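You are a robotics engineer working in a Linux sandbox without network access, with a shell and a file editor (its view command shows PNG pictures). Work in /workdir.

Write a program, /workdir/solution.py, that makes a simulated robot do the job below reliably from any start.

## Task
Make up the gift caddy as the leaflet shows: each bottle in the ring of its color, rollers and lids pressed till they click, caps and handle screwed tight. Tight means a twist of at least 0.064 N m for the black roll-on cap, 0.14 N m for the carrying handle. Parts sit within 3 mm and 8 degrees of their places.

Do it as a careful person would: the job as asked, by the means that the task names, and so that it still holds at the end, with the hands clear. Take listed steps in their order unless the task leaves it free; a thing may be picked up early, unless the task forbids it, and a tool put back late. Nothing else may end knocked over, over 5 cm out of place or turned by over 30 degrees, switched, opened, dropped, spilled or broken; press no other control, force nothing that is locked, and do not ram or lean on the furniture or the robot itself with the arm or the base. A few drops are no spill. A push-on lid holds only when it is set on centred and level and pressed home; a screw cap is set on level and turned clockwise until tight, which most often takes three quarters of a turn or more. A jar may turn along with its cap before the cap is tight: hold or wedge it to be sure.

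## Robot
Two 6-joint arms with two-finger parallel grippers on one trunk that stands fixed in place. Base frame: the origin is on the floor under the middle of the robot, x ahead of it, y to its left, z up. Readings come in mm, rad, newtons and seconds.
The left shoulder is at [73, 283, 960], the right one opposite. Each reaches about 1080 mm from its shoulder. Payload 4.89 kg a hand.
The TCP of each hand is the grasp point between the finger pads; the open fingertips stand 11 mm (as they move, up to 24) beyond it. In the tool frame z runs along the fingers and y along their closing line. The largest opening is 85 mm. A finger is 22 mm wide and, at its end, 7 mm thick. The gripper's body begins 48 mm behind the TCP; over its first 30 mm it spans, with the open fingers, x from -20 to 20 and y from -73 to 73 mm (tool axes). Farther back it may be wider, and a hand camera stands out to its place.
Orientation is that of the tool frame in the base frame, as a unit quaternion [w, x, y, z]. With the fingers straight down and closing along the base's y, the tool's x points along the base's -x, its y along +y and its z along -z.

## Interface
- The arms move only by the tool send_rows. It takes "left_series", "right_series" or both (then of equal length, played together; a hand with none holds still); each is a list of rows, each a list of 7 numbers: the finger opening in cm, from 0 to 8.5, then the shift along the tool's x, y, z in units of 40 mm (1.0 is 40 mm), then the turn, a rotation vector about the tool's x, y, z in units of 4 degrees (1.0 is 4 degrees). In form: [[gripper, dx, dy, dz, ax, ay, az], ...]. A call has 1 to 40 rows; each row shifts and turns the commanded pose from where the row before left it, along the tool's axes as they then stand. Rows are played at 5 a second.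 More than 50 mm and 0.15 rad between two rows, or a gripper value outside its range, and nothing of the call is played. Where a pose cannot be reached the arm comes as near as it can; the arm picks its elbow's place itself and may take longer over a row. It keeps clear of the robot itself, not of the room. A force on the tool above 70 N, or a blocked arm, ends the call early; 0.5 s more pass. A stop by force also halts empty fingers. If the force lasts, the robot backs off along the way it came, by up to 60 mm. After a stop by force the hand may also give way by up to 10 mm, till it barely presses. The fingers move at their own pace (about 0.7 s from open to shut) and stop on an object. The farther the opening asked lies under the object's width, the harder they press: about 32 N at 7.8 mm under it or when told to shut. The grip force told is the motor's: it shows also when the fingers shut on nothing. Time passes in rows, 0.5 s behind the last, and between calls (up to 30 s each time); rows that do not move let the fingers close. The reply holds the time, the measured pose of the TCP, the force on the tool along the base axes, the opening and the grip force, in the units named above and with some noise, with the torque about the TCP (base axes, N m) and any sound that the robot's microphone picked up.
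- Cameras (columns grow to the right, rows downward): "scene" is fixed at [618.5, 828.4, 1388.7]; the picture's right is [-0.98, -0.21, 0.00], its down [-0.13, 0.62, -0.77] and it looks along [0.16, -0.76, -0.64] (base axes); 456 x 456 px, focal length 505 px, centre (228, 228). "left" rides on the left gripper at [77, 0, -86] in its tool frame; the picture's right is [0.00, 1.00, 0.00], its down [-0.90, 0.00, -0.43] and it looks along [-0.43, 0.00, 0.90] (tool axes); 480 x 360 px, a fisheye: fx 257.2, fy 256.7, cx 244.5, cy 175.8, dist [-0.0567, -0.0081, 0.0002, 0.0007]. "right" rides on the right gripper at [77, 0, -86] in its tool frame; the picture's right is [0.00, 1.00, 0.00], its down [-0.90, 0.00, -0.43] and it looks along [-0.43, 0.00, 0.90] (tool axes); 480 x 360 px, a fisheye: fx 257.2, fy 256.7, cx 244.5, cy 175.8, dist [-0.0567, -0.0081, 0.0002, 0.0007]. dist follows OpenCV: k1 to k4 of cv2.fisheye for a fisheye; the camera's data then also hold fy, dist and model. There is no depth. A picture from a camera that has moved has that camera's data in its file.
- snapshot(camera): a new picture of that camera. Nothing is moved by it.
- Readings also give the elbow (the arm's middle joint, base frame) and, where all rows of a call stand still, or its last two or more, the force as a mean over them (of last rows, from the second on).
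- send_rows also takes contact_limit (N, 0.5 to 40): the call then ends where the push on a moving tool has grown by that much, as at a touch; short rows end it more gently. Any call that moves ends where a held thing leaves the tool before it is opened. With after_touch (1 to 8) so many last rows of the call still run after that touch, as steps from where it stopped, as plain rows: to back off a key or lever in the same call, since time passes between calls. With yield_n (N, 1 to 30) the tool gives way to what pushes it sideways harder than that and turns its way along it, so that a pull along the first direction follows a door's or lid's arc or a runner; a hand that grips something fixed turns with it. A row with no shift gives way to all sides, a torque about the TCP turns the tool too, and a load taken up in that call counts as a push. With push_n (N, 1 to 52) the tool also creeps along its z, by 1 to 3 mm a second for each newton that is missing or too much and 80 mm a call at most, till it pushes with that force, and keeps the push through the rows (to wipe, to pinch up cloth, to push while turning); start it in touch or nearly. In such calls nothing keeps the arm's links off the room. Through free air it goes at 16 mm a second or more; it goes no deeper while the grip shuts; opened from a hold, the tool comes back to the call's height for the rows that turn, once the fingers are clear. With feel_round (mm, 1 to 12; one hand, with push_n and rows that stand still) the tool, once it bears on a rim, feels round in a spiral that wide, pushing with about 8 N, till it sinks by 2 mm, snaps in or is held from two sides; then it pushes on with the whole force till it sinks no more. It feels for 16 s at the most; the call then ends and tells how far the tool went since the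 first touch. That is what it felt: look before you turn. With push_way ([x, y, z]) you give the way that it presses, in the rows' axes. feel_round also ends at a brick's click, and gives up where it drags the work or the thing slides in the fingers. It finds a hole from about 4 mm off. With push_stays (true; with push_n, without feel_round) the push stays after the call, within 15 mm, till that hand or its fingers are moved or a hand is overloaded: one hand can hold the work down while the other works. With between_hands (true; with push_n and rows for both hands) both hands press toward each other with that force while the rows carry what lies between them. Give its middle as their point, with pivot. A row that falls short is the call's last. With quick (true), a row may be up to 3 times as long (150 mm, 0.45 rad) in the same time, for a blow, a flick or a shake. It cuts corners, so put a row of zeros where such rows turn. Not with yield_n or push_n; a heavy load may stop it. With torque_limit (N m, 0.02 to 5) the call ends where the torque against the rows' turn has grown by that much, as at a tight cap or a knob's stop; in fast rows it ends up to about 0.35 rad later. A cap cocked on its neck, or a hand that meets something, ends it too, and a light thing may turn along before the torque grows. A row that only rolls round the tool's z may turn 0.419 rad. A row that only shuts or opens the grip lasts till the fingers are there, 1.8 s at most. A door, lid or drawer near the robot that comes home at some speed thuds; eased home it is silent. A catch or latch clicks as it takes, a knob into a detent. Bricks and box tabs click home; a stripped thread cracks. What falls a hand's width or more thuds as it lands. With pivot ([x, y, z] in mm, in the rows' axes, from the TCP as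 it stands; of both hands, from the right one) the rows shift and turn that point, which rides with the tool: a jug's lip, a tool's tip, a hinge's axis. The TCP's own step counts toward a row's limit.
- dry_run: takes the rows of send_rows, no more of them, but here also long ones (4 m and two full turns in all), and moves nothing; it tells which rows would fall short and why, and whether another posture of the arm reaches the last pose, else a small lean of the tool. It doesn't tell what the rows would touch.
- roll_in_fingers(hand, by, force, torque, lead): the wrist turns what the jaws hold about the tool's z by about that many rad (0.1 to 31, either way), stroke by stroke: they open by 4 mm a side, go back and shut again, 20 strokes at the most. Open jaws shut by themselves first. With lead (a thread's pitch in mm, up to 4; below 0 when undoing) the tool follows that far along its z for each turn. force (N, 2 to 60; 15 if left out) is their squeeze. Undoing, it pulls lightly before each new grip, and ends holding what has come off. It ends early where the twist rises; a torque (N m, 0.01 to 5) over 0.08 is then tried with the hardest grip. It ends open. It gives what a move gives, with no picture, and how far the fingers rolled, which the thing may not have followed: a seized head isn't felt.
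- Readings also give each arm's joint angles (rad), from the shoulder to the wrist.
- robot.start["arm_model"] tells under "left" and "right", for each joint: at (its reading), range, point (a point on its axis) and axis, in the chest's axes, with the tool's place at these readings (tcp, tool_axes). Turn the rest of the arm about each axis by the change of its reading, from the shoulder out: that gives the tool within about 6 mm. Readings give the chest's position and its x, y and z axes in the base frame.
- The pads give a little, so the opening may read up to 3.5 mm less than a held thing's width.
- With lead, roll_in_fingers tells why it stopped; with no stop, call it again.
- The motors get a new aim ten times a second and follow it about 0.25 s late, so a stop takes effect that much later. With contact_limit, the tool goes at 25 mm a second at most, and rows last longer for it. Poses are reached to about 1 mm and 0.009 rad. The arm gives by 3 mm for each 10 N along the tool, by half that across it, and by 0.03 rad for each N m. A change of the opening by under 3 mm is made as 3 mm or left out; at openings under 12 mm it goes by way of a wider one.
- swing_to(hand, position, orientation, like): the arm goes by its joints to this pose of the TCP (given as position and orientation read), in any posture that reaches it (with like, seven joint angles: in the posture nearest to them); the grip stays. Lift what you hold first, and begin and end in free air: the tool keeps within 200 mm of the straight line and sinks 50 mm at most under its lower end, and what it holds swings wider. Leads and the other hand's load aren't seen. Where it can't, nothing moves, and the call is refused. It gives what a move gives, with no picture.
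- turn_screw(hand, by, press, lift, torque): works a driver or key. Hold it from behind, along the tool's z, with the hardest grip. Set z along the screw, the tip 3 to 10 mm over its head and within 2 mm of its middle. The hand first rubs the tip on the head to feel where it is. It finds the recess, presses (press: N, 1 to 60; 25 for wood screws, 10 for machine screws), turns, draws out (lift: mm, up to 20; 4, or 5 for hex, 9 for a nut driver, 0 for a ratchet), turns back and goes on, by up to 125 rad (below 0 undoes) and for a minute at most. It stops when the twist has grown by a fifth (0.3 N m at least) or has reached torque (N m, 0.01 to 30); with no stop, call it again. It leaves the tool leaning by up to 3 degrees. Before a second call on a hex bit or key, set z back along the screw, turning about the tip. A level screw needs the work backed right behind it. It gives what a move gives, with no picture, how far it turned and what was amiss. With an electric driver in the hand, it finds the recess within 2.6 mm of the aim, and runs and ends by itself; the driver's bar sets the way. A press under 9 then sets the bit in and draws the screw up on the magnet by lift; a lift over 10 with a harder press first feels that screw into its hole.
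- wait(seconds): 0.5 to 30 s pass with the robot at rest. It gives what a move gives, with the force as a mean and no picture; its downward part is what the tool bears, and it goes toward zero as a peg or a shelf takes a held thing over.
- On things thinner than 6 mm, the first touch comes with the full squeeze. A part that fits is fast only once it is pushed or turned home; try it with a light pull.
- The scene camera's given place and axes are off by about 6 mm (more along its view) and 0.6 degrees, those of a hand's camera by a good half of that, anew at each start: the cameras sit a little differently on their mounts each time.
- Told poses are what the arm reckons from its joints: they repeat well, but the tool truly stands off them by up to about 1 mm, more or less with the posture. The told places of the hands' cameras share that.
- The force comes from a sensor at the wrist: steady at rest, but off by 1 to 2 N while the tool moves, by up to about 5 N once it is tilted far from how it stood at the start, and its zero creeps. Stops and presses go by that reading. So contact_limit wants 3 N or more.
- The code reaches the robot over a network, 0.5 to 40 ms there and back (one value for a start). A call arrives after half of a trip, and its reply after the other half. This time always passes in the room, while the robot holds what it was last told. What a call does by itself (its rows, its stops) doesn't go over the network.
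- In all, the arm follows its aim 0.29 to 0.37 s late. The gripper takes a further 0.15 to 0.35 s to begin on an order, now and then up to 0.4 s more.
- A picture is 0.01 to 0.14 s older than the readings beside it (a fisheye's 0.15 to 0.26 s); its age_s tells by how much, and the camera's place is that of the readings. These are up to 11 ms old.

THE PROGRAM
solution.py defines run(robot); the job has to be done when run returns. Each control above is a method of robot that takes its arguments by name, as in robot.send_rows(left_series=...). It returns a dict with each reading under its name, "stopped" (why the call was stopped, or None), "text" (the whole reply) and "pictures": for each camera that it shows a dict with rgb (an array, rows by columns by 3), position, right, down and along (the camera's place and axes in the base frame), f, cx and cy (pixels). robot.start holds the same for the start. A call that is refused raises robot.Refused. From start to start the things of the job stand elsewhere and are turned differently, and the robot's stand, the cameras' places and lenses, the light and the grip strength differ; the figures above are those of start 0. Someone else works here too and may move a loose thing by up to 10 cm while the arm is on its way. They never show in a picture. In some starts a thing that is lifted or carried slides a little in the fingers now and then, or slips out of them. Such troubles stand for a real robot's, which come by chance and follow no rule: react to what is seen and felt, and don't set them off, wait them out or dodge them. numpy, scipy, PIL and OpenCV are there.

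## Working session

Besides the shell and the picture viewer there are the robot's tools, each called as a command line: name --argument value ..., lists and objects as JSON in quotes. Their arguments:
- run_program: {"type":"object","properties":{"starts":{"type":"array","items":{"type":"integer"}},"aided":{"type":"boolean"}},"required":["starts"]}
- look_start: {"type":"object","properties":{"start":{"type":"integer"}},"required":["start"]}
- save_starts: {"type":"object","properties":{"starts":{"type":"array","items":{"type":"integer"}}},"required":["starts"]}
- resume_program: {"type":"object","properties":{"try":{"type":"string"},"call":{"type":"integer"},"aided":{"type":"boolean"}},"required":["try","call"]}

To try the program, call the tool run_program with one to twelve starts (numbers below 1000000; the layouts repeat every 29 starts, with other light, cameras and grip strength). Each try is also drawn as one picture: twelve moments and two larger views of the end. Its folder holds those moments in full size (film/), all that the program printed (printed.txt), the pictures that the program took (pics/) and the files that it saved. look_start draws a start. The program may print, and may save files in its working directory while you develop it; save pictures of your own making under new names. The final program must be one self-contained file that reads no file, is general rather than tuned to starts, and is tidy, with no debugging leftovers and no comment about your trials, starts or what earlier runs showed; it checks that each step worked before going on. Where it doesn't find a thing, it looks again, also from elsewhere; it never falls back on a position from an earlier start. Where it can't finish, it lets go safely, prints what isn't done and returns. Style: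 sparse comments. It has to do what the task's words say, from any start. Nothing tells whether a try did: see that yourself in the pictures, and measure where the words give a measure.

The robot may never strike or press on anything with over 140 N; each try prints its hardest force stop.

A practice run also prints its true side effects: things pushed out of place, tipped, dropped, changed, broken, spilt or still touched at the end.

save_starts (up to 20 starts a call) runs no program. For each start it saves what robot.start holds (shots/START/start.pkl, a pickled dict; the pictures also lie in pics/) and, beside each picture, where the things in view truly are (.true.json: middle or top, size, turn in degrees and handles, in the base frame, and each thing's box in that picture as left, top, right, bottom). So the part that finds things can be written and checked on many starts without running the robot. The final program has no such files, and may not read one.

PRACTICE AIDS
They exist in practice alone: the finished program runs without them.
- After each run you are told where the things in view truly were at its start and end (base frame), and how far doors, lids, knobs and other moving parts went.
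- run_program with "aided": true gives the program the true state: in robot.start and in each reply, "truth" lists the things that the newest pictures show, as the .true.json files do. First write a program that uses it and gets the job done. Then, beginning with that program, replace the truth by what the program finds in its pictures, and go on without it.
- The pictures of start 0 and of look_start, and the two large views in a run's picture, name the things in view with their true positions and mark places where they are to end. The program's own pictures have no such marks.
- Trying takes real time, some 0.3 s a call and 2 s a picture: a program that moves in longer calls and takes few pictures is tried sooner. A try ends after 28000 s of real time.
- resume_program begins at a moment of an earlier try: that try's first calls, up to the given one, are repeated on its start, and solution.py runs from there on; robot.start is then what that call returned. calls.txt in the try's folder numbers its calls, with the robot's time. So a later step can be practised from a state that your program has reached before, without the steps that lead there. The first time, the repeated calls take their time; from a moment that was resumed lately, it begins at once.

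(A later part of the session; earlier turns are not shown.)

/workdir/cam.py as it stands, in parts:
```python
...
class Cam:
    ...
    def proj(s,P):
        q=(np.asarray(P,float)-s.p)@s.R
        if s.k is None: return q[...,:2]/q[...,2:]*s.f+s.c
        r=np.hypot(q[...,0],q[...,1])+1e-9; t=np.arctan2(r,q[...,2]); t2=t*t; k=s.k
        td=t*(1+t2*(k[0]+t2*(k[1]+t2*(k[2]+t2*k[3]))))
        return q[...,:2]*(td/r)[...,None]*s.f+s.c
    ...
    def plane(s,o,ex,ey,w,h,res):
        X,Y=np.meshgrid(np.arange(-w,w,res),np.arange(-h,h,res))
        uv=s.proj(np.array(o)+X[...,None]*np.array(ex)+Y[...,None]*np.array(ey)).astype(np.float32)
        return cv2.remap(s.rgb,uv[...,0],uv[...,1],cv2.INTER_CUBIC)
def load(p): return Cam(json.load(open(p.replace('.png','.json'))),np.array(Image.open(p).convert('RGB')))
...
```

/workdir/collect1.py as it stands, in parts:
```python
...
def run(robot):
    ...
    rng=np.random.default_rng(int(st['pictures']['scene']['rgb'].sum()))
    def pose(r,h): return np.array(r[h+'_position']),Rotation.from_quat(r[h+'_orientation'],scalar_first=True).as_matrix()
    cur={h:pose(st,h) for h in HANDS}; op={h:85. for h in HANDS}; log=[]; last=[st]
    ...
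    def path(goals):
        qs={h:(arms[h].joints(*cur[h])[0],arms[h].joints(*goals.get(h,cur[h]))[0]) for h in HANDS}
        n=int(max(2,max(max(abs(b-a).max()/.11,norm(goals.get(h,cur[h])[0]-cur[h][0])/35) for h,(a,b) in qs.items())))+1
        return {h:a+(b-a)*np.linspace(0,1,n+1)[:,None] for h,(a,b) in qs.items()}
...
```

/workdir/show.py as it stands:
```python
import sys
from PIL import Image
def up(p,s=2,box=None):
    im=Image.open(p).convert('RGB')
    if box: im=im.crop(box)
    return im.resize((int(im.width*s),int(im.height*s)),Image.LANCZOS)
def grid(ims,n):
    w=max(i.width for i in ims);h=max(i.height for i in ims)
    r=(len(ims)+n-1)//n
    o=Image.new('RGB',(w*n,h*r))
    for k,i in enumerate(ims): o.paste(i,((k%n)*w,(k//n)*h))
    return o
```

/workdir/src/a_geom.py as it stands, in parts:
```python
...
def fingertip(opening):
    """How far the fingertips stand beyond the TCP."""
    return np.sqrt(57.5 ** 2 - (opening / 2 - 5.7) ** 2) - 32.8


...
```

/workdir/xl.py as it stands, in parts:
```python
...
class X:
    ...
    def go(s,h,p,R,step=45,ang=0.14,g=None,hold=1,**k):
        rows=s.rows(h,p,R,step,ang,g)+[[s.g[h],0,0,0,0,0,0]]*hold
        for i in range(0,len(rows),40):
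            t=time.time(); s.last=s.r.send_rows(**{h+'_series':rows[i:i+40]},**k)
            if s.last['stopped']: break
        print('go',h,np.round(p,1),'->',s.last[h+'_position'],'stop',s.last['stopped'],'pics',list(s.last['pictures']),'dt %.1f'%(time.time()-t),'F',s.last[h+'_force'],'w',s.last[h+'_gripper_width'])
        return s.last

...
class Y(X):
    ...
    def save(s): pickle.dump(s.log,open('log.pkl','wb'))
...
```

run_program --starts '[74,75,76,77,78,79,80,81,82,83,84,85]' --aided true

```text
start 74: the program ran to its end; ended at 73 s after 45 calls; force stops 0; side effects: none; picture: runs/017_start74/film.png
truly, at the start (base frame, mm): caddy block middle [731.0, -63.0, 752.0], turned -86.0 degrees; lavender roll-on bottle middle [950.0, 210.0, 777.0], turned -102.0 degrees; tea tree roll-on bottle middle [908.0, 385.0, 753.0], turned -177.0 degrees; rose roll-on bottle middle [954.0, 147.0, 777.0], turned 17.0 degrees; citrus roll-on bottle middle [975.0, 255.0, 753.0], turned -93.0 degrees; honey balm pot middle [813.0, -250.0, 767.0], turned -90.0 degrees; honey balm pot middle [813.0, -325.0, 767.0], turned -90.0 degrees; honey balm pot middle [813.0, -400.0, 767.0], turned -90.0 degrees; small honey dipper middle [893.0, -275.0, 794.0], turned -90.0 degrees; ball roller middle [866.0, 231.0, 758.0], turned -146.0 degrees; black roll-on cap middle [776.0, 218.0, 765.0], turned 165.0 degrees; ball roller middle [730.0, 356.0, 748.0], turned 75.0 degrees; black roll-on cap middle [719.0, 384.0, 755.0], turned 170.0 degrees; ball roller middle [848.0, 277.0, 758.0], turned 157.0 degrees; black roll-on cap middle [825.0, 225.0, 765.0], turned -121.0 degrees; ball roller middle [733.0, 141.0, 765.0], turned -90.0 degrees
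truly, at the end (base frame, mm): caddy block middle [731.0, -63.0, 752.0], turned -86.0 degrees; lavender roll-on bottle middle [950.0, 210.0, 777.0], turned -102.0 degrees; tea tree roll-on bottle middle [908.0, 385.0, 753.0], turned -177.0 degrees; rose roll-on bottle middle [954.0, 147.0, 777.0], turned 17.0 degrees; citrus roll-on bottle middle [975.0, 255.0, 753.0], turned -93.0 degrees; honey balm pot middle [813.0, -250.0, 767.0], turned -90.0 degrees; honey balm pot middle [813.0, -325.0, 767.0], turned -90.0 degrees; honey balm pot middle [813.0, -400.0, 767.0], turned -90.0 degrees; small honey dipper middle [893.0, -275.0, 794.0], turned -90.0 degrees; ball roller middle [866.0, 231.0, 758.0], turned -146.0 degrees; black roll-on cap middle [776.0, 218.0, 765.0], turned 165.0 degrees; ball roller middle [730.0, 356.0, 748.0], turned 75.0 degrees; black roll-on cap middle [719.0, 384.0, 755.0], turned 170.0 degrees; ball roller middle [848.0, 277.0, 758.0], turned 157.0 degrees; black roll-on cap middle [825.0, 225.0, 765.0], turned -121.0 degrees; ball roller middle [733.0, 141.0, 765.0], turned -90.0 degrees

start 75: the program ran to its end; ended at 73 s after 45 calls; force stops 0; side effects: none; picture: runs/017_start75/film.png
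truly, at the start (base frame, mm): caddy block middle [786.0, -2.0, 752.0], turned 119.0 degrees; lavender roll-on bottle middle [886.0, 247.0, 787.0], turned -90.0 degrees; tea tree roll-on bottle middle [813.0, 431.0, 777.0], turned -77.0 degrees; rose roll-on bottle middle [951.0, 184.0, 777.0], turned -53.0 degrees; citrus roll-on bottle middle [916.0, 299.0, 787.0], turned 23.0 degrees; honey balm pot middle [835.0, -193.0, 767.0], turned -34.0 degrees; honey balm pot middle [813.0, -275.0, 767.0], turned -90.0 degrees; honey balm pot middle [780.0, -388.0, 767.0], turned 164.0 degrees; small honey dipper middle [893.0, -225.0, 794.0], turned -90.0 degrees; ball roller middle [772.0, 298.0, 758.0], turned 59.0 degrees; black roll-on cap middle [699.0, 264.0, 765.0], turned 3.0 degrees; ball roller middle [892.0, 415.0, 748.0], turned -94.0 degrees; black roll-on cap middle [769.0, 374.0, 765.0], turned 177.0 degrees; ball roller middle [772.0, 264.0, 758.0], turned 6.0 degrees; black roll-on cap middle [808.0, 247.0, 765.0], turned -90.0 degrees; ball roller middle [733.0, 191.0, 765.0], turned -90.0 degrees
truly, at the end (base frame, mm): caddy block middle [786.0, -2.0, 752.0], turned 119.0 degrees; lavender roll-on bottle middle [886.0, 247.0, 787.0], turned -90.0 degrees; tea tree roll-on bottle middle [813.0, 431.0, 777.0], turned -77.0 degrees; rose roll-on bottle middle [951.0, 184.0, 777.0], turned -53.0 degrees; citrus roll-on bottle middle [916.0, 299.0, 787.0], turned 23.0 degrees; honey balm pot middle [835.0, -193.0, 767.0], turned -34.0 degrees; honey balm pot middle [813.0, -275.0, 767.0], turned -90.0 degrees; honey balm pot middle [780.0, -388.0, 767.0], turned 164.0 degrees; small honey dipper middle [893.0, -225.0, 794.0], turned -90.0 degrees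; ball roller middle [772.0, 298.0, 758.0], turned 59.0 degrees; black roll-on cap middle [699.0, 264.0, 765.0], turned 3.0 degrees; ball roller middle [892.0, 415.0, 748.0], turned -94.0 degrees; black roll-on cap middle [769.0, 374.0, 765.0], turned 177.0 degrees; ball roller middle [772.0, 264.0, 758.0], turned 6.0 degrees; black roll-on cap middle [808.0, 247.0, 765.0], turned -90.0 degrees; ball roller middle [733.0, 191.0, 765.0], turned -90.0 degrees

start 76: the program ran to its end; ended at 73 s after 45 calls; force stops 0; side effects: none; picture: runs/017_start76/film.png
truly, at the start (base frame, mm): caddy block middle [806.0, 39.0, 752.0], turned -88.0 degrees; lavender roll-on bottle middle [886.0, 297.0, 787.0], turned -90.0 degrees; tea tree roll-on bottle middle [819.0, 483.0, 753.0], turned 2.0 degrees; rose roll-on bottle middle [977.0, 285.0, 763.0], turned -89.0 degrees; citrus roll-on bottle middle [968.0, 384.0, 777.0], turned -129.0 degrees; honey balm pot middle [966.0, -231.0, 757.0], turned -81.0 degrees; honey balm pot middle [795.0, -229.0, 767.0], turned -89.0 degrees; honey balm pot middle [796.0, -304.0, 767.0], turned -89.0 degrees; small honey dipper middle [874.0, -178.0, 794.0], turned -89.0 degrees; ball roller middle [795.0, 472.0, 750.0], turned -116.0 degrees; black roll-on cap middle [852.0, 485.0, 755.0], turned -93.0 degrees; ball roller middle [775.0, 393.0, 758.0], turned 36.0 degrees; black roll-on cap middle [833.0, 362.0, 765.0], turned -40.0 degrees; ball roller middle [702.0, 307.0, 758.0], turned 58.0 degrees; black roll-on cap middle [808.0, 297.0, 765.0], turned -90.0 degrees; ball roller middle [757.0, 193.0, 748.0], turned 124.0 degrees
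truly, at the end (base frame, mm): caddy block middle [806.0, 39.0, 752.0], turned -88.0 degrees; lavender roll-on bottle middle [886.0, 297.0, 787.0], turned -90.0 degrees; tea tree roll-on bottle middle [819.0, 483.0, 753.0], turned 2.0 degrees; rose roll-on bottle middle [977.0, 285.0, 763.0], turned -89.0 degrees; citrus roll-on bottle middle [968.0, 384.0, 777.0], turned -129.0 degrees; honey balm pot middle [966.0, -231.0, 757.0], turned -81.0 degrees; honey balm pot middle [795.0, -229.0, 767.0], turned -89.0 degrees; honey balm pot middle [796.0, -304.0, 767.0], turned -89.0 degrees; small honey dipper middle [874.0, -178.0, 794.0], turned -89.0 degrees; ball roller middle [795.0, 472.0, 750.0], turned -116.0 degrees; black roll-on cap middle [852.0, 485.0, 755.0], turned -93.0 degrees; ball roller middle [775.0, 393.0, 758.0], turned 36.0 degrees; black roll-on cap middle [833.0, 362.0, 765.0], turned -40.0 degrees; ball roller middle [702.0, 307.0, 758.0], turned 58.0 degrees; black roll-on cap middle [808.0, 297.0, 765.0], turned -90.0 degrees; ball roller middle [757.0, 193.0, 748.0], turned 124.0 degrees

start 77: the program ran to its end; ended at 83 s after 45 calls; force stops 0; side effects: none; picture: runs/017_start77/film.png
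truly, at the start (base frame, mm): caddy block middle [734.0, 76.0, 752.0], turned 169.0 degrees; lavender roll-on bottle middle [960.0, 275.0, 777.0], turned -80.0 degrees; tea tree roll-on bottle middle [796.0, 411.0, 787.0], turned -150.0 degrees; rose roll-on bottle middle [918.0, 256.0, 787.0], turned 2.0 degrees; citrus roll-on bottle middle [950.0, 385.0, 777.0], turned 66.0 degrees; honey balm pot middle [813.0, -150.0, 767.0], turned -90.0 degrees; honey balm pot middle [813.0, -225.0, 767.0], turned -90.0 degrees; honey balm pot middle [747.0, -394.0, 757.0], turned 139.0 degrees; small honey dipper middle [893.0, -175.0, 794.0], turned -90.0 degrees; ball roller middle [771.0, 466.0, 748.0], turned -136.0 degrees; black roll-on cap middle [813.0, 469.0, 755.0], turned 119.0 degrees; ball roller middle [777.0, 306.0, 758.0], turned 12.0 degrees; black roll-on cap middle [851.0, 319.0, 765.0], turned 100.0 degrees; ball roller middle [870.0, 462.0, 748.0], turned -5.0 degrees; black roll-on cap middle [917.0, 462.0, 755.0], turned 114.0 degrees; ball roller middle [840.0, 200.0, 748.0], turned -67.0 degrees
truly, at the end (base frame, mm): caddy block middle [734.0, 76.0, 752.0], turned 169.0 degrees; lavender roll-on bottle middle [960.0, 275.0, 777.0], turned -80.0 degrees; tea tree roll-on bottle middle [796.0, 411.0, 787.0], turned -150.0 degrees; rose roll-on bottle middle [918.0, 256.0, 787.0], turned 2.0 degrees; citrus roll-on bottle middle [950.0, 385.0, 777.0], turned 66.0 degrees; honey balm pot middle [813.0, -150.0, 767.0], turned -90.0 degrees; honey balm pot middle [813.0, -225.0, 767.0], turned -90.0 degrees; honey balm pot middle [747.0, -394.0, 757.0], turned 139.0 degrees; small honey dipper middle [893.0, -175.0, 794.0], turned -90.0 degrees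; ball roller middle [771.0, 466.0, 748.0], turned -136.0 degrees; black roll-on cap middle [813.0, 469.0, 755.0], turned 119.0 degrees; ball roller middle [777.0, 306.0, 758.0], turned 12.0 degrees; black roll-on cap middle [851.0, 319.0, 765.0], turned 100.0 degrees; ball roller middle [870.0, 462.0, 748.0], turned -5.0 degrees; black roll-on cap middle [917.0, 462.0, 755.0], turned 114.0 degrees; ball roller middle [840.0, 200.0, 748.0], turned -67.0 degrees

start 78: the program ran to its end; ended at 78 s after 45 calls; force stops 0; side effects: none; picture: runs/017_start78/film.png
truly, at the start (base frame, mm): caddy block middle [810.0, 20.0, 752.0], turned -3.0 degrees; lavender roll-on bottle middle [887.0, 256.0, 787.0], turned -85.0 degrees; tea tree roll-on bottle middle [782.0, 407.0, 777.0], turned 135.0 degrees; rose roll-on bottle middle [978.0, 268.0, 753.0], turned -85.0 degrees; citrus roll-on bottle middle [942.0, 328.0, 777.0], turned 166.0 degrees; honey balm pot middle [813.0, -200.0, 767.0], turned -90.0 degrees; honey balm pot middle [952.0, -238.0, 762.0], turned 88.0 degrees; honey balm pot middle [757.0, -327.0, 767.0], turned -163.0 degrees; small honey dipper middle [893.0, -225.0, 794.0], turned -90.0 degrees; ball roller middle [828.0, 266.0, 758.0], turned 33.0 degrees; black roll-on cap middle [785.0, 241.0, 765.0], turned -97.0 degrees; ball roller middle [709.0, 241.0, 758.0], turned -13.0 degrees; black roll-on cap middle [702.0, 347.0, 765.0], turned 122.0 degrees; ball roller middle [728.0, 423.0, 748.0], turned -16.0 degrees; black roll-on cap middle [840.0, 372.0, 765.0], turned -109.0 degrees; ball roller middle [771.0, 124.0, 748.0], turned -142.0 degrees
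truly, at the end (base frame, mm): caddy block middle [810.0, 20.0, 752.0], turned -3.0 degrees; lavender roll-on bottle middle [887.0, 256.0, 787.0], turned -85.0 degrees; tea tree roll-on bottle middle [782.0, 407.0, 777.0], turned 135.0 degrees; rose roll-on bottle middle [978.0, 268.0, 753.0], turned -85.0 degrees; citrus roll-on bottle middle [942.0, 328.0, 777.0], turned 166.0 degrees; honey balm pot middle [813.0, -200.0, 767.0], turned -90.0 degrees; honey balm pot middle [952.0, -238.0, 762.0], turned 88.0 degrees; honey balm pot middle [757.0, -327.0, 767.0], turned -163.0 degrees; small honey dipper middle [893.0, -225.0, 794.0], turned -90.0 degrees; ball roller middle [828.0, 266.0, 758.0], turned 33.0 degrees; black roll-on cap middle [785.0, 241.0, 765.0], turned -97.0 degrees; ball roller middle [709.0, 241.0, 758.0], turned -13.0 degrees; black roll-on cap middle [702.0, 347.0, 765.0], turned 122.0 degrees; ball roller middle [728.0, 423.0, 748.0], turned -16.0 degrees; black roll-on cap middle [840.0, 372.0, 765.0], turned -109.0 degrees; ball roller middle [771.0, 124.0, 748.0], turned -142.0 degrees

start 79: the program ran to its end; ended at 76 s after 45 calls; force stops 0; side effects: none; picture: runs/017_start79/film.png
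truly, at the start (base frame, mm): caddy block middle [804.0, -50.0, 752.0], turned -100.0 degrees; lavender roll-on bottle middle [977.0, 240.0, 787.0], turned -73.0 degrees; tea tree roll-on bottle middle [895.0, 362.0, 777.0], turned 68.0 degrees; rose roll-on bottle middle [975.0, 197.0, 787.0], turned 99.0 degrees; citrus roll-on bottle middle [936.0, 253.0, 787.0], turned -90.0 degrees; honey balm pot middle [823.0, -250.0, 767.0], turned -128.0 degrees; honey balm pot middle [904.0, -334.0, 767.0], turned 144.0 degrees; honey balm pot middle [831.0, -499.0, 757.0], turned -79.0 degrees; small honey dipper middle [956.0, -273.0, 794.0], turned -91.0 degrees; ball roller middle [769.0, 269.0, 758.0], turned 98.0 degrees; black roll-on cap middle [842.0, 254.0, 765.0], turned -95.0 degrees; ball roller middle [815.0, 330.0, 758.0], turned -1.0 degrees; black roll-on cap middle [848.0, 356.0, 755.0], turned -1.0 degrees; ball roller middle [951.0, 363.0, 748.0], turned 94.0 degrees; black roll-on cap middle [748.0, 384.0, 755.0], turned 41.0 degrees; ball roller middle [783.0, 141.0, 765.0], turned -90.0 degrees
truly, at the end (base frame, mm): caddy block middle [804.0, -50.0, 752.0], turned -100.0 degrees; lavender roll-on bottle middle [977.0, 240.0, 787.0], turned -73.0 degrees; tea tree roll-on bottle middle [895.0, 362.0, 777.0], turned 68.0 degrees; rose roll-on bottle middle [975.0, 197.0, 787.0], turned 99.0 degrees; citrus roll-on bottle middle [936.0, 253.0, 787.0], turned -90.0 degrees; honey balm pot middle [823.0, -250.0, 767.0], turned -128.0 degrees; honey balm pot middle [904.0, -334.0, 767.0], turned 144.0 degrees; honey balm pot middle [831.0, -499.0, 757.0], turned -79.0 degrees; small honey dipper middle [956.0, -273.0, 794.0], turned -91.0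 degrees; ball roller middle [769.0, 269.0, 758.0], turned 98.0 degrees; black roll-on cap middle [842.0, 254.0, 765.0], turned -95.0 degrees; ball roller middle [815.0, 330.0, 758.0], turned -1.0 degrees; black roll-on cap middle [848.0, 356.0, 755.0], turned -1.0 degrees; ball roller middle [951.0, 363.0, 748.0], turned 94.0 degrees; black roll-on cap middle [748.0, 384.0, 755.0], turned 41.0 degrees; ball roller middle [783.0, 141.0, 765.0], turned -90.0 degrees

start 80: the program ran to its end; ended at 81 s after 45 calls; force stops 0; side effects: none; picture: runs/017_start80/film.png
truly, at the start (base frame, mm): caddy block middle [802.0, -50.0, 752.0], turned -38.0 degrees; lavender roll-on bottle middle [966.0, 151.0, 765.0], turned -87.0 degrees; tea tree roll-on bottle middle [780.0, 288.0, 787.0], turned 92.0 degrees; rose roll-on bottle middle [963.0, 284.0, 777.0], turned 166.0 degrees; citrus roll-on bottle middle [920.0, 218.0, 787.0], turned 127.0 degrees; honey balm pot middle [794.0, -237.0, 767.0], turned -156.0 degrees; honey balm pot middle [953.0, -373.0, 757.0], turned 174.0 degrees; honey balm pot middle [830.0, -459.0, 763.0], turned 17.0 degrees; small honey dipper middle [893.0, -275.0, 794.0], turned -90.0 degrees; ball roller middle [805.0, 377.0, 748.0], turned -3.0 degrees; black roll-on cap middle [706.0, 377.0, 755.0], turned 0.0 degrees; ball roller middle [871.0, 366.0, 748.0], turned 59.0 degrees; black roll-on cap middle [847.0, 375.0, 753.0], turned 177.0 degrees; ball roller middle [845.0, 197.0, 758.0], turned 33.0 degrees; black roll-on cap middle [763.0, 220.0, 765.0], turned -142.0 degrees; ball roller middle [759.0, 122.0, 758.0], turned 66.0 degrees
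truly, at the end (base frame, mm): caddy block middle [802.0, -50.0, 752.0], turned -38.0 degrees; lavender roll-on bottle middle [966.0, 151.0, 765.0], turned -87.0 degrees; tea tree roll-on bottle middle [780.0, 288.0, 787.0], turned 92.0 degrees; rose roll-on bottle middle [963.0, 284.0, 777.0], turned 166.0 degrees; citrus roll-on bottle middle [920.0, 218.0, 787.0], turned 127.0 degrees; honey balm pot middle [794.0, -237.0, 767.0], turned -156.0 degrees; honey balm pot middle [953.0, -373.0, 757.0], turned 174.0 degrees; honey balm pot middle [830.0, -459.0, 763.0], turned 17.0 degrees; small honey dipper middle [893.0, -275.0, 794.0], turned -90.0 degrees; ball roller middle [805.0, 377.0, 748.0], turned -3.0 degrees; black roll-on cap middle [706.0, 377.0, 755.0], turned 0.0 degrees; ball roller middle [871.0, 366.0, 748.0], turned 59.0 degrees; black roll-on cap middle [847.0, 375.0, 753.0], turned 177.0 degrees; ball roller middle [845.0, 197.0, 758.0], turned 33.0 degrees; black roll-on cap middle [763.0, 220.0, 765.0], turned -142.0 degrees; ball roller middle [759.0, 122.0, 758.0], turned 66.0 degrees

start 81: the program ran to its end; ended at 73 s after 45 calls; force stops 0; side effects: none; picture: runs/017_start81/film.png
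truly, at the start (base frame, mm): caddy block middle [828.0, 47.0, 752.0], turned -98.0 degrees; lavender roll-on bottle middle [974.0, 381.0, 753.0], turned -90.0 degrees; tea tree roll-on bottle middle [732.0, 454.0, 777.0], turned 139.0 degrees; rose roll-on bottle middle [972.0, 254.0, 771.0], turned 115.0 degrees; citrus roll-on bottle middle [982.0, 337.0, 753.0], turned -88.0 degrees; honey balm pot middle [800.0, -143.0, 767.0], turned -55.0 degrees; honey balm pot middle [720.0, -245.0, 767.0], turned 74.0 degrees; honey balm pot middle [821.0, -374.0, 757.0], turned 102.0 degrees; small honey dipper middle [893.0, -175.0, 794.0], turned -90.0 degrees; ball roller middle [753.0, 387.0, 758.0], turned -72.0 degrees; black roll-on cap middle [847.0, 455.0, 755.0], turned 90.0 degrees; ball roller middle [789.0, 434.0, 758.0], turned -27.0 degrees; black roll-on cap middle [764.0, 308.0, 765.0], turned -133.0 degrees; ball roller middle [841.0, 413.0, 758.0], turned -35.0 degrees; black roll-on cap middle [833.0, 298.0, 765.0], turned -21.0 degrees; ball roller middle [744.0, 113.0, 748.0], turned 106.0 degrees
truly, at the end (base frame, mm): caddy block middle [828.0, 47.0, 752.0], turned -98.0 degrees; lavender roll-on bottle middle [974.0, 381.0, 753.0], turned -90.0 degrees; tea tree roll-on bottle middle [732.0, 454.0, 777.0], turned 139.0 degrees; rose roll-on bottle middle [972.0, 254.0, 771.0], turned 115.0 degrees; citrus roll-on bottle middle [982.0, 337.0, 753.0], turned -88.0 degrees; honey balm pot middle [800.0, -143.0, 767.0], turned -55.0 degrees; honey balm pot middle [720.0, -245.0, 767.0], turned 74.0 degrees; honey balm pot middle [821.0, -374.0, 757.0], turned 102.0 degrees; small honey dipper middle [893.0, -175.0, 794.0], turned -90.0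 degrees; ball roller middle [753.0, 387.0, 758.0], turned -72.0 degrees; black roll-on cap middle [847.0, 455.0, 755.0], turned 90.0 degrees; ball roller middle [789.0, 434.0, 758.0], turned -27.0 degrees; black roll-on cap middle [764.0, 308.0, 765.0], turned -133.0 degrees; ball roller middle [841.0, 413.0, 758.0], turned -35.0 degrees; black roll-on cap middle [833.0, 298.0, 765.0], turned -21.0 degrees; ball roller middle [744.0, 113.0, 748.0], turned 106.0 degrees

start 82: the program ran to its end; ended at 67 s after 37 calls; force stops 0; side effects: none; picture: runs/017_start82/film.png
truly, at the start (base frame, mm): caddy block middle [812.0, -77.0, 752.0], turned 20.0 degrees; lavender roll-on bottle middle [981.0, 238.0, 753.0], turned -100.0 degrees; tea tree roll-on bottle middle [912.0, 332.0, 787.0], turned -75.0 degrees; rose roll-on bottle middle [978.0, 160.0, 753.0], turned 94.0 degrees; citrus roll-on bottle middle [967.0, 188.0, 777.0], turned 177.0 degrees; honey balm pot middle [772.0, -245.0, 767.0], turned 86.0 degrees; honey balm pot middle [656.0, -273.0, 757.0], turned 61.0 degrees; honey balm pot middle [779.0, -485.0, 757.0], turned 127.0 degrees; small honey dipper middle [893.0, -275.0, 794.0], turned -90.0 degrees; ball roller middle [892.0, 371.0, 748.0], turned -31.0 degrees; black roll-on cap middle [847.0, 302.0, 765.0], turned 90.0 degrees; ball roller middle [759.0, 377.0, 748.0], turned -163.0 degrees; black roll-on cap middle [801.0, 303.0, 765.0], turned 123.0 degrees; ball roller middle [712.0, 287.0, 758.0], turned -89.0 degrees; black roll-on cap middle [808.0, 197.0, 765.0], turned -90.0 degrees; ball roller middle [789.0, 123.0, 758.0], turned 0.0 degrees
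truly, at the end (base frame, mm): caddy block middle [812.0, -77.0, 752.0], turned 20.0 degrees; lavender roll-on bottle middle [981.0, 238.0, 753.0], turned -100.0 degrees; tea tree roll-on bottle middle [912.0, 332.0, 787.0], turned -75.0 degrees; rose roll-on bottle middle [978.0, 160.0, 753.0], turned 94.0 degrees; citrus roll-on bottle middle [967.0, 188.0, 777.0], turned 177.0 degrees; honey balm pot middle [772.0, -245.0, 767.0], turned 86.0 degrees; honey balm pot middle [656.0, -273.0, 757.0], turned 61.0 degrees; honey balm pot middle [779.0, -485.0, 757.0], turned 127.0 degrees; small honey dipper middle [893.0, -275.0, 794.0], turned -90.0 degrees; ball roller middle [892.0, 371.0, 748.0], turned -31.0 degrees; black roll-on cap middle [847.0, 302.0, 765.0], turned 90.0 degrees; ball roller middle [759.0, 377.0, 748.0], turned -163.0 degrees; black roll-on cap middle [801.0, 303.0, 765.0], turned 123.0 degrees; ball roller middle [712.0, 287.0, 758.0], turned -89.0 degrees; black roll-on cap middle [808.0, 197.0, 765.0], turned -90.0 degrees; ball roller middle [789.0, 123.0, 758.0], turned 0.0 degrees
no view
no view
no view

start 83: the program ran to its end; ended at 76 s after 45 calls; force stops 0; side effects: none; picture: runs/017_start83/film.png
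truly, at the start (base frame, mm): caddy block middle [811.0, -59.0, 752.0], turned -3.0 degrees; lavender roll-on bottle middle [886.0, 197.0, 787.0], turned -90.0 degrees; tea tree roll-on bottle middle [844.0, 251.0, 787.0], turned -105.0 degrees; rose roll-on bottle middle [979.0, 226.0, 753.0], turned -91.0 degrees; citrus roll-on bottle middle [950.0, 158.0, 777.0], turned -99.0 degrees; honey balm pot middle [948.0, -258.0, 762.0], turned -54.0 degrees; honey balm pot middle [744.0, -255.0, 767.0], turned 76.0 degrees; honey balm pot middle [713.0, -472.0, 757.0], turned -166.0 degrees; small honey dipper middle [893.0, -275.0, 794.0], turned -90.0 degrees; ball roller middle [715.0, 188.0, 758.0], turned -89.0 degrees; black roll-on cap middle [916.0, 356.0, 755.0], turned 103.0 degrees; ball roller middle [713.0, 326.0, 758.0], turned 143.0 degrees; black roll-on cap middle [767.0, 334.0, 765.0], turned 171.0 degrees; ball roller middle [818.0, 198.0, 758.0], turned 156.0 degrees; black roll-on cap middle [858.0, 361.0, 755.0], turned -7.0 degrees; ball roller middle [770.0, 132.0, 758.0], turned 42.0 degrees
truly, at the end (base frame, mm): caddy block middle [811.0, -59.0, 752.0], turned -3.0 degrees; lavender roll-on bottle middle [886.0, 197.0, 787.0], turned -90.0 degrees; tea tree roll-on bottle middle [844.0, 251.0, 787.0], turned -105.0 degrees; rose roll-on bottle middle [979.0, 226.0, 753.0], turned -91.0 degrees; citrus roll-on bottle middle [950.0, 158.0, 777.0], turned -99.0 degrees; honey balm pot middle [948.0, -258.0, 762.0], turned -54.0 degrees; honey balm pot middle [744.0, -255.0, 767.0], turned 76.0 degrees; honey balm pot middle [713.0, -472.0, 757.0], turned -166.0 degrees; small honey dipper middle [893.0, -275.0, 794.0], turned -90.0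 degrees; ball roller middle [715.0, 188.0, 758.0], turned -89.0 degrees; black roll-on cap middle [916.0, 356.0, 755.0], turned 103.0 degrees; ball roller middle [713.0, 326.0, 758.0], turned 143.0 degrees; black roll-on cap middle [767.0, 334.0, 765.0], turned 171.0 degrees; ball roller middle [818.0, 198.0, 758.0], turned 156.0 degrees; black roll-on cap middle [858.0, 361.0, 755.0], turned -7.0 degrees; ball roller middle [770.0, 132.0, 758.0], turned 42.0 degrees

start 84: the program ran to its end; ended at 83 s after 45 calls; force stops 0; side effects: none; picture: runs/017_start84/film.png
truly, at the start (base frame, mm): caddy block middle [820.0, -4.0, 752.0], turned 74.0 degrees; lavender roll-on bottle middle [915.0, 255.0, 787.0], turned -122.0 degrees; tea tree roll-on bottle middle [852.0, 370.0, 787.0], turned 147.0 degrees; rose roll-on bottle middle [926.0, 192.0, 787.0], turned -55.0 degrees; citrus roll-on bottle middle [968.0, 292.0, 777.0], turned 58.0 degrees; honey balm pot middle [836.0, -203.0, 767.0], turned -95.0 degrees; honey balm pot middle [673.0, -253.0, 757.0], turned -48.0 degrees; honey balm pot middle [821.0, -351.0, 767.0], turned -91.0 degrees; small honey dipper middle [903.0, -228.0, 794.0], turned -91.0 degrees; ball roller middle [775.0, 403.0, 748.0], turned -141.0 degrees; black roll-on cap middle [760.0, 346.0, 765.0], turned 32.0 degrees; ball roller middle [844.0, 263.0, 758.0], turned 73.0 degrees; black roll-on cap middle [716.0, 408.0, 755.0], turned 145.0 degrees; ball roller middle [835.0, 329.0, 758.0], turned 102.0 degrees; black roll-on cap middle [768.0, 243.0, 765.0], turned -85.0 degrees; ball roller middle [733.0, 191.0, 765.0], turned -90.0 degrees
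truly, at the end (base frame, mm): caddy block middle [820.0, -4.0, 752.0], turned 74.0 degrees; lavender roll-on bottle middle [915.0, 255.0, 787.0], turned -122.0 degrees; tea tree roll-on bottle middle [852.0, 370.0, 787.0], turned 147.0 degrees; rose roll-on bottle middle [926.0, 192.0, 787.0], turned -55.0 degrees; citrus roll-on bottle middle [968.0, 292.0, 777.0], turned 58.0 degrees; honey balm pot middle [836.0, -203.0, 767.0], turned -95.0 degrees; honey balm pot middle [673.0, -253.0, 757.0], turned -48.0 degrees; honey balm pot middle [821.0, -351.0, 767.0], turned -91.0 degrees; small honey dipper middle [903.0, -228.0, 794.0], turned -91.0 degrees; ball roller middle [775.0, 403.0, 748.0], turned -141.0 degrees; black roll-on cap middle [760.0, 346.0, 765.0], turned 32.0 degrees; ball roller middle [844.0, 263.0, 758.0], turned 73.0 degrees; black roll-on cap middle [716.0, 408.0, 755.0], turned 145.0 degrees; ball roller middle [835.0, 329.0, 758.0], turned 102.0 degrees; black roll-on cap middle [768.0, 243.0, 765.0], turned -85.0 degrees; ball roller middle [733.0, 191.0, 765.0], turned -90.0 degrees

start 85: the program ran to its end; ended at 73 s after 45 calls; force stops 0; side effects: none; picture: runs/017_start85/film.png
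truly, at the start (base frame, mm): caddy block middle [789.0, 27.0, 752.0], turned -179.0 degrees; lavender roll-on bottle middle [975.0, 234.0, 753.0], turned -89.0 degrees; tea tree roll-on bottle middle [846.0, 372.0, 787.0], turned 117.0 degrees; rose roll-on bottle middle [945.0, 302.0, 777.0], turned 139.0 degrees; citrus roll-on bottle middle [899.0, 331.0, 787.0], turned 163.0 degrees; honey balm pot middle [813.0, -200.0, 767.0], turned -90.0 degrees; honey balm pot middle [678.0, -304.0, 764.0], turned 99.0 degrees; honey balm pot middle [821.0, -419.0, 757.0], turned 80.0 degrees; small honey dipper middle [893.0, -225.0, 794.0], turned -90.0 degrees; ball roller middle [793.0, 273.0, 758.0], turned -37.0 degrees; black roll-on cap middle [752.0, 415.0, 755.0], turned -67.0 degrees; ball roller middle [700.0, 298.0, 758.0], turned -43.0 degrees; black roll-on cap middle [846.0, 318.0, 765.0], turned -13.0 degrees; ball roller middle [794.0, 378.0, 758.0], turned 1.0 degrees; black roll-on cap middle [856.0, 255.0, 765.0], turned -155.0 degrees; ball roller middle [802.0, 146.0, 748.0], turned -80.0 degrees
truly, at the end (base frame, mm): caddy block middle [789.0, 27.0, 752.0], turned -179.0 degrees; lavender roll-on bottle middle [975.0, 234.0, 753.0], turned -89.0 degrees; tea tree roll-on bottle middle [846.0, 372.0, 787.0], turned 117.0 degrees; rose roll-on bottle middle [945.0, 302.0, 777.0], turned 139.0 degrees; citrus roll-on bottle middle [899.0, 331.0, 787.0], turned 163.0 degrees; honey balm pot middle [813.0, -200.0, 767.0], turned -90.0 degrees; honey balm pot middle [678.0, -304.0, 764.0], turned 99.0 degrees; honey balm pot middle [821.0, -419.0, 757.0], turned 80.0 degrees; small honey dipper middle [893.0, -225.0, 794.0], turned -90.0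 degrees; ball roller middle [793.0, 273.0, 758.0], turned -37.0 degrees; black roll-on cap middle [752.0, 415.0, 755.0], turned -67.0 degrees; ball roller middle [700.0, 298.0, 758.0], turned -43.0 degrees; black roll-on cap middle [846.0, 318.0, 765.0], turned -13.0 degrees; ball roller middle [794.0, 378.0, 758.0], turned 1.0 degrees; black roll-on cap middle [856.0, 255.0, 765.0], turned -155.0 degrees; ball roller middle [802.0, 146.0, 748.0], turned -80.0 degrees
```

```bash
cd /workdir && cat > /tmp/a.py <<'E'
import pickle,sys,numpy as np,glob
sys.path.insert(0,'.')
from cam import *; from show import *
ims=[]
for s in range(62,86):
    fs=sorted(glob.glob(f'runs/01[567]_start{s}/pics/*_right.png'))
    c=load(fs[5])
    im=c.plane([820,-330,752],[0,-1,0],[-1,0,0],250,215,1.5)
    cv2.putText(im,str(s),(3,280),0,.7,(255,0,0),2)
    ims.append(Image.fromarray(im))
grid(ims,5).save('v/a.png')
E
python /tmp/a.py
```

```text
(no output)
```

View /workdir/v/a.png

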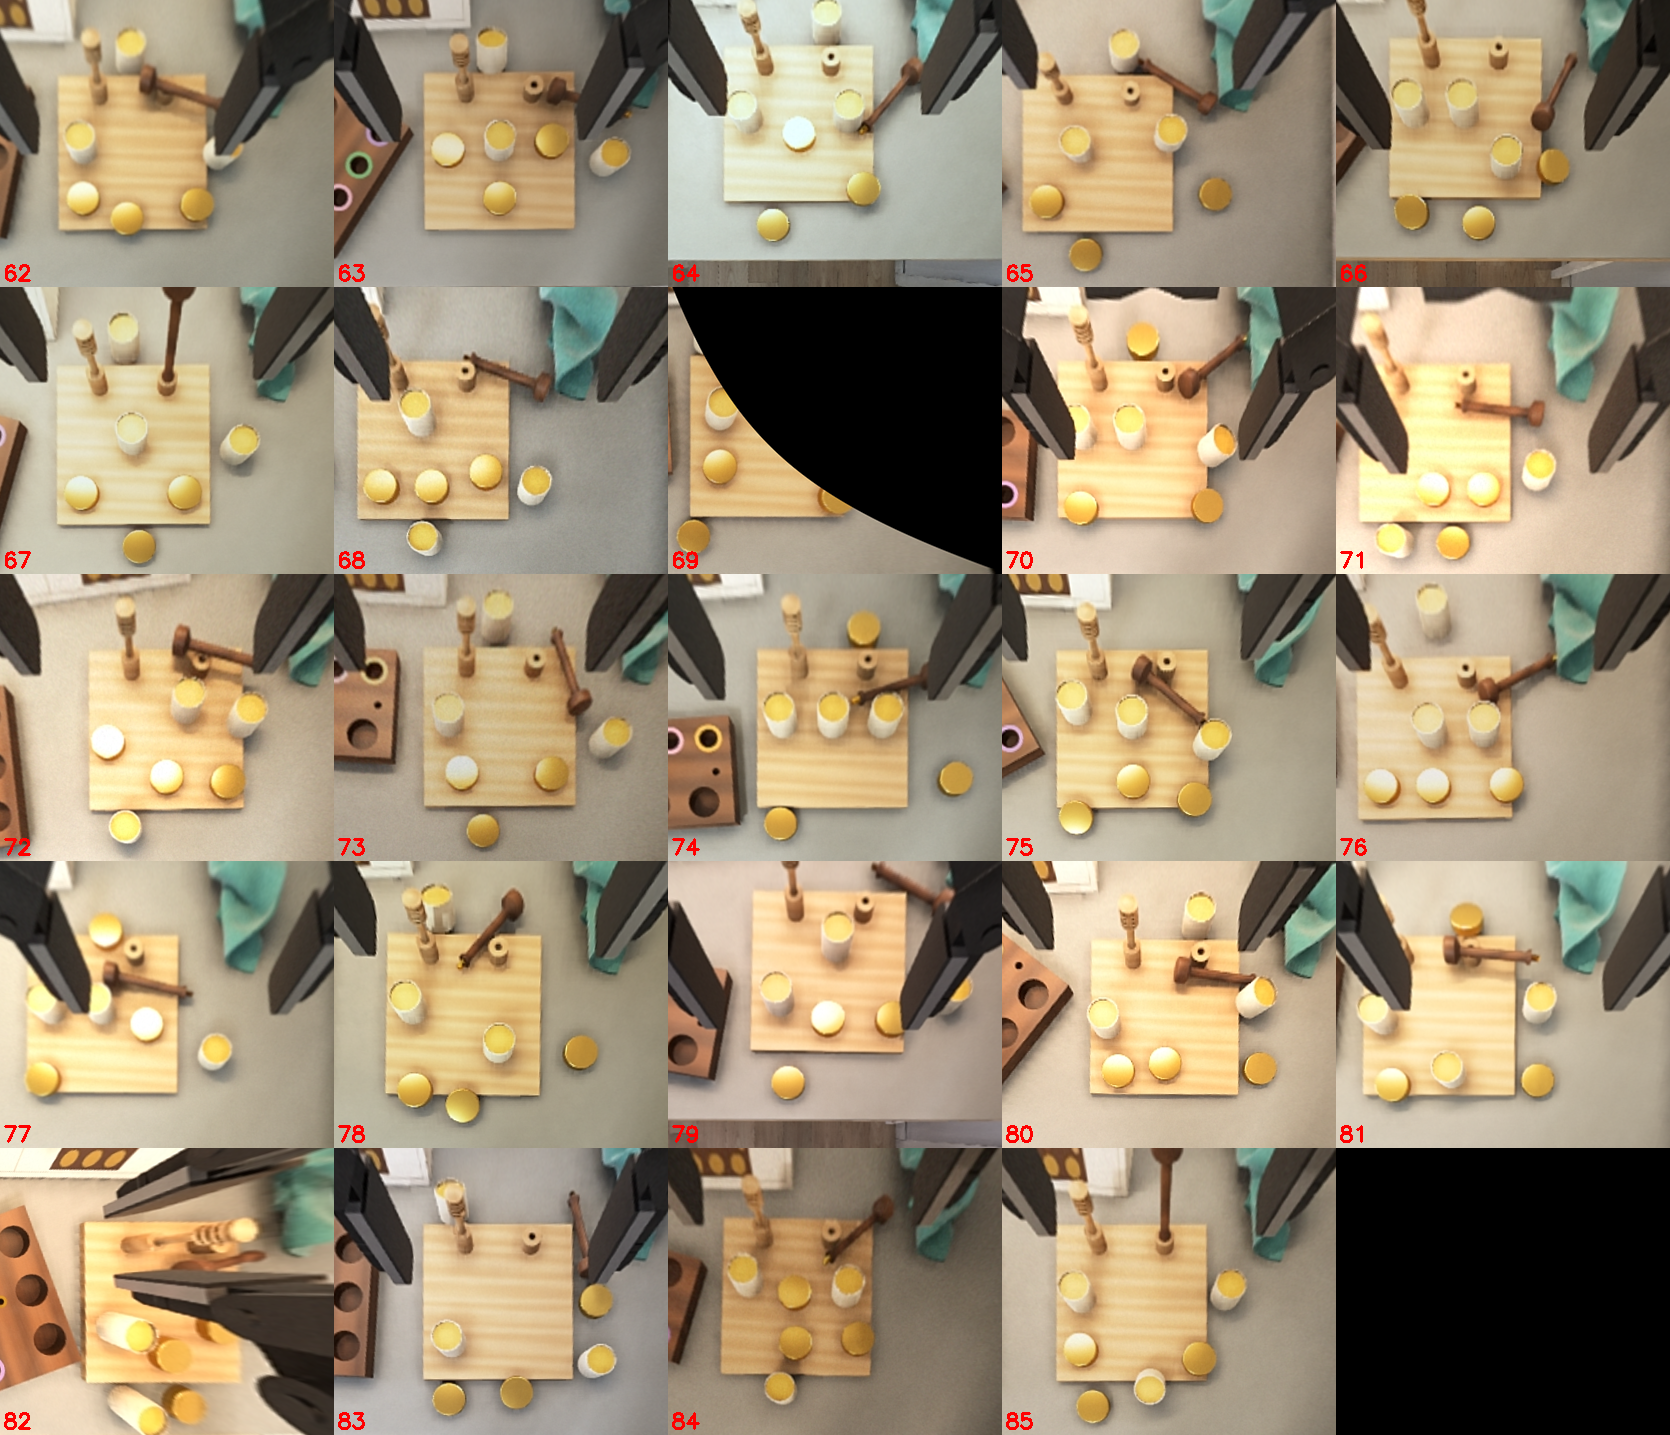

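```bash
cd /workdir && mkdir -p dev && cat > dev/data.py <<'E'
import sys,pickle,glob,json,os,numpy as np,cv2
sys.path[:0]=['/workdir','/workdir/src','/workdir/dev']
from PIL import Image
def rundir(s): return glob.glob(f'/workdir/runs/01[567]_start{s}')[0]
def load_run(d):
    L=pickle.load(open(d+'/log.pkl','rb')); fs=sorted(glob.glob(d+'/pics/*.png')); fs=[f for f in fs if not os.path.basename(f).startswith('000_')]
    assert len(fs)==len(L['log']),(len(fs),len(L['log']))
    for e,f in zip(L['log'],fs):
        assert e['hand'] in os.path.basename(f); e['file']=f; e['rgb']=np.array(Image.open(f).convert('RGB'))
    return L
E
cat > /tmp/a.py <<'E'
import sys; sys.path.insert(0,'/workdir/dev')
from data import *
L=load_run(rundir(64))
for t in L['truth'][:5]+L['truth'][9:11]: print({k:v for k,v in t.items() if k!='box'})
print({k:v for k,v in L['log'][0].items() if k not in('rgb','state')})
from show import *
from cam import *
from a_geom import *
ims=[]
for i in (4,9,10,11,12,13):
    e=L['log'][i]; h=e['hand']; s=e['state']; c=Cam(e); im=e['rgb'].copy()
    p=np.array(s[h+'_position']);R=Rotation.from_quat(s[h+'_orientation'],scalar_first=True).as_matrix(); w=s[h+'_gripper_width']
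    im=cv2.resize(im,None,fx=1.3,fy=1.3)
    for sg in(-1,1):
        t=fingertip(w); P=np.array([[-11,sg*w/2,t],[11,sg*w/2,t],[11,sg*w/2,t-37.5],[-11,sg*w/2,t-37.5]])@R.T+p
        cv2.polylines(im,[np.int32((c.proj(P)+.5)*1.3)],True,(255,0,0))
    cv2.putText(im,str(w),(3,20),0,.7,(255,0,0),2); ims.append(Image.fromarray(im))
grid(ims,2).save('/workdir/v/a.png')
E
python /tmp/a.py
```

```text
{'name': 'caddy block', 'centre': [842.0, 44.0, 752.0], 'size': [230.0, 156.0, 25.0], 'yaw': 169.0, 'tilt': 0, 'foot_top_z': [740.0, 765.0]}
{'name': 'lavender roll-on bottle', 'centre': [1028.0, 286.0, 753.0], 'size': [26.0, 26.0, 74.0], 'yaw': -92.0, 'tilt': 90, 'foot_top_z': [739.0, 767.0]}
{'name': 'tea tree roll-on bottle', 'centre': [786.0, 417.0, 777.0], 'size': [26.0, 26.0, 74.0], 'yaw': 103.0, 'tilt': 0, 'foot_top_z': [740.0, 814.0]}
{'name': 'rose roll-on bottle', 'centre': [936.0, 191.0, 787.0], 'size': [26.0, 26.0, 74.0], 'yaw': -90.0, 'tilt': 0, 'foot_top_z': [750.0, 824.0]}
{'name': 'citrus roll-on bottle', 'centre': [1024.0, 196.0, 766.0], 'size': [26.0, 26.0, 74.0], 'yaw': 124.0, 'tilt': 66, 'foot_top_z': [735.0, 798.0]}
{'name': 'ball roller', 'centre': [808.0, 291.0, 758.0], 'size': [16.0, 16.0, 22.0], 'yaw': 6.0, 'tilt': 90, 'foot_top_z': [749.0, 767.0]}
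{'name': 'black roll-on cap', 'centre': [817.0, 374.0, 765.0], 'size': [26.0, 26.0, 31.0], 'yaw': -2.0, 'tilt': 0, 'foot_top_z': [750.0, 781.0]}
{'position': array([ 782.5,   18.2, 1055.8]), 'right': array([ 0.9995,  0.0308, -0.001 ]), 'down': array([ 0.0282, -0.8995,  0.4361]), 'along': array([ 0.0126, -0.4359, -0.9   ]), 'f': 257.2, 'cx': 244.5, 'cy': 175.8, 'fy': 256.7, 'dist': array([-0.0567, -0.0081,  0.0002,  0.0007]), 'model': 'fisheye', 'age_s': 0.173, 'hand': 'left', 'tag': 'caddy', 'n': '', 'file': '/workdir/runs/016_start64/pics/004_left.png'}
```

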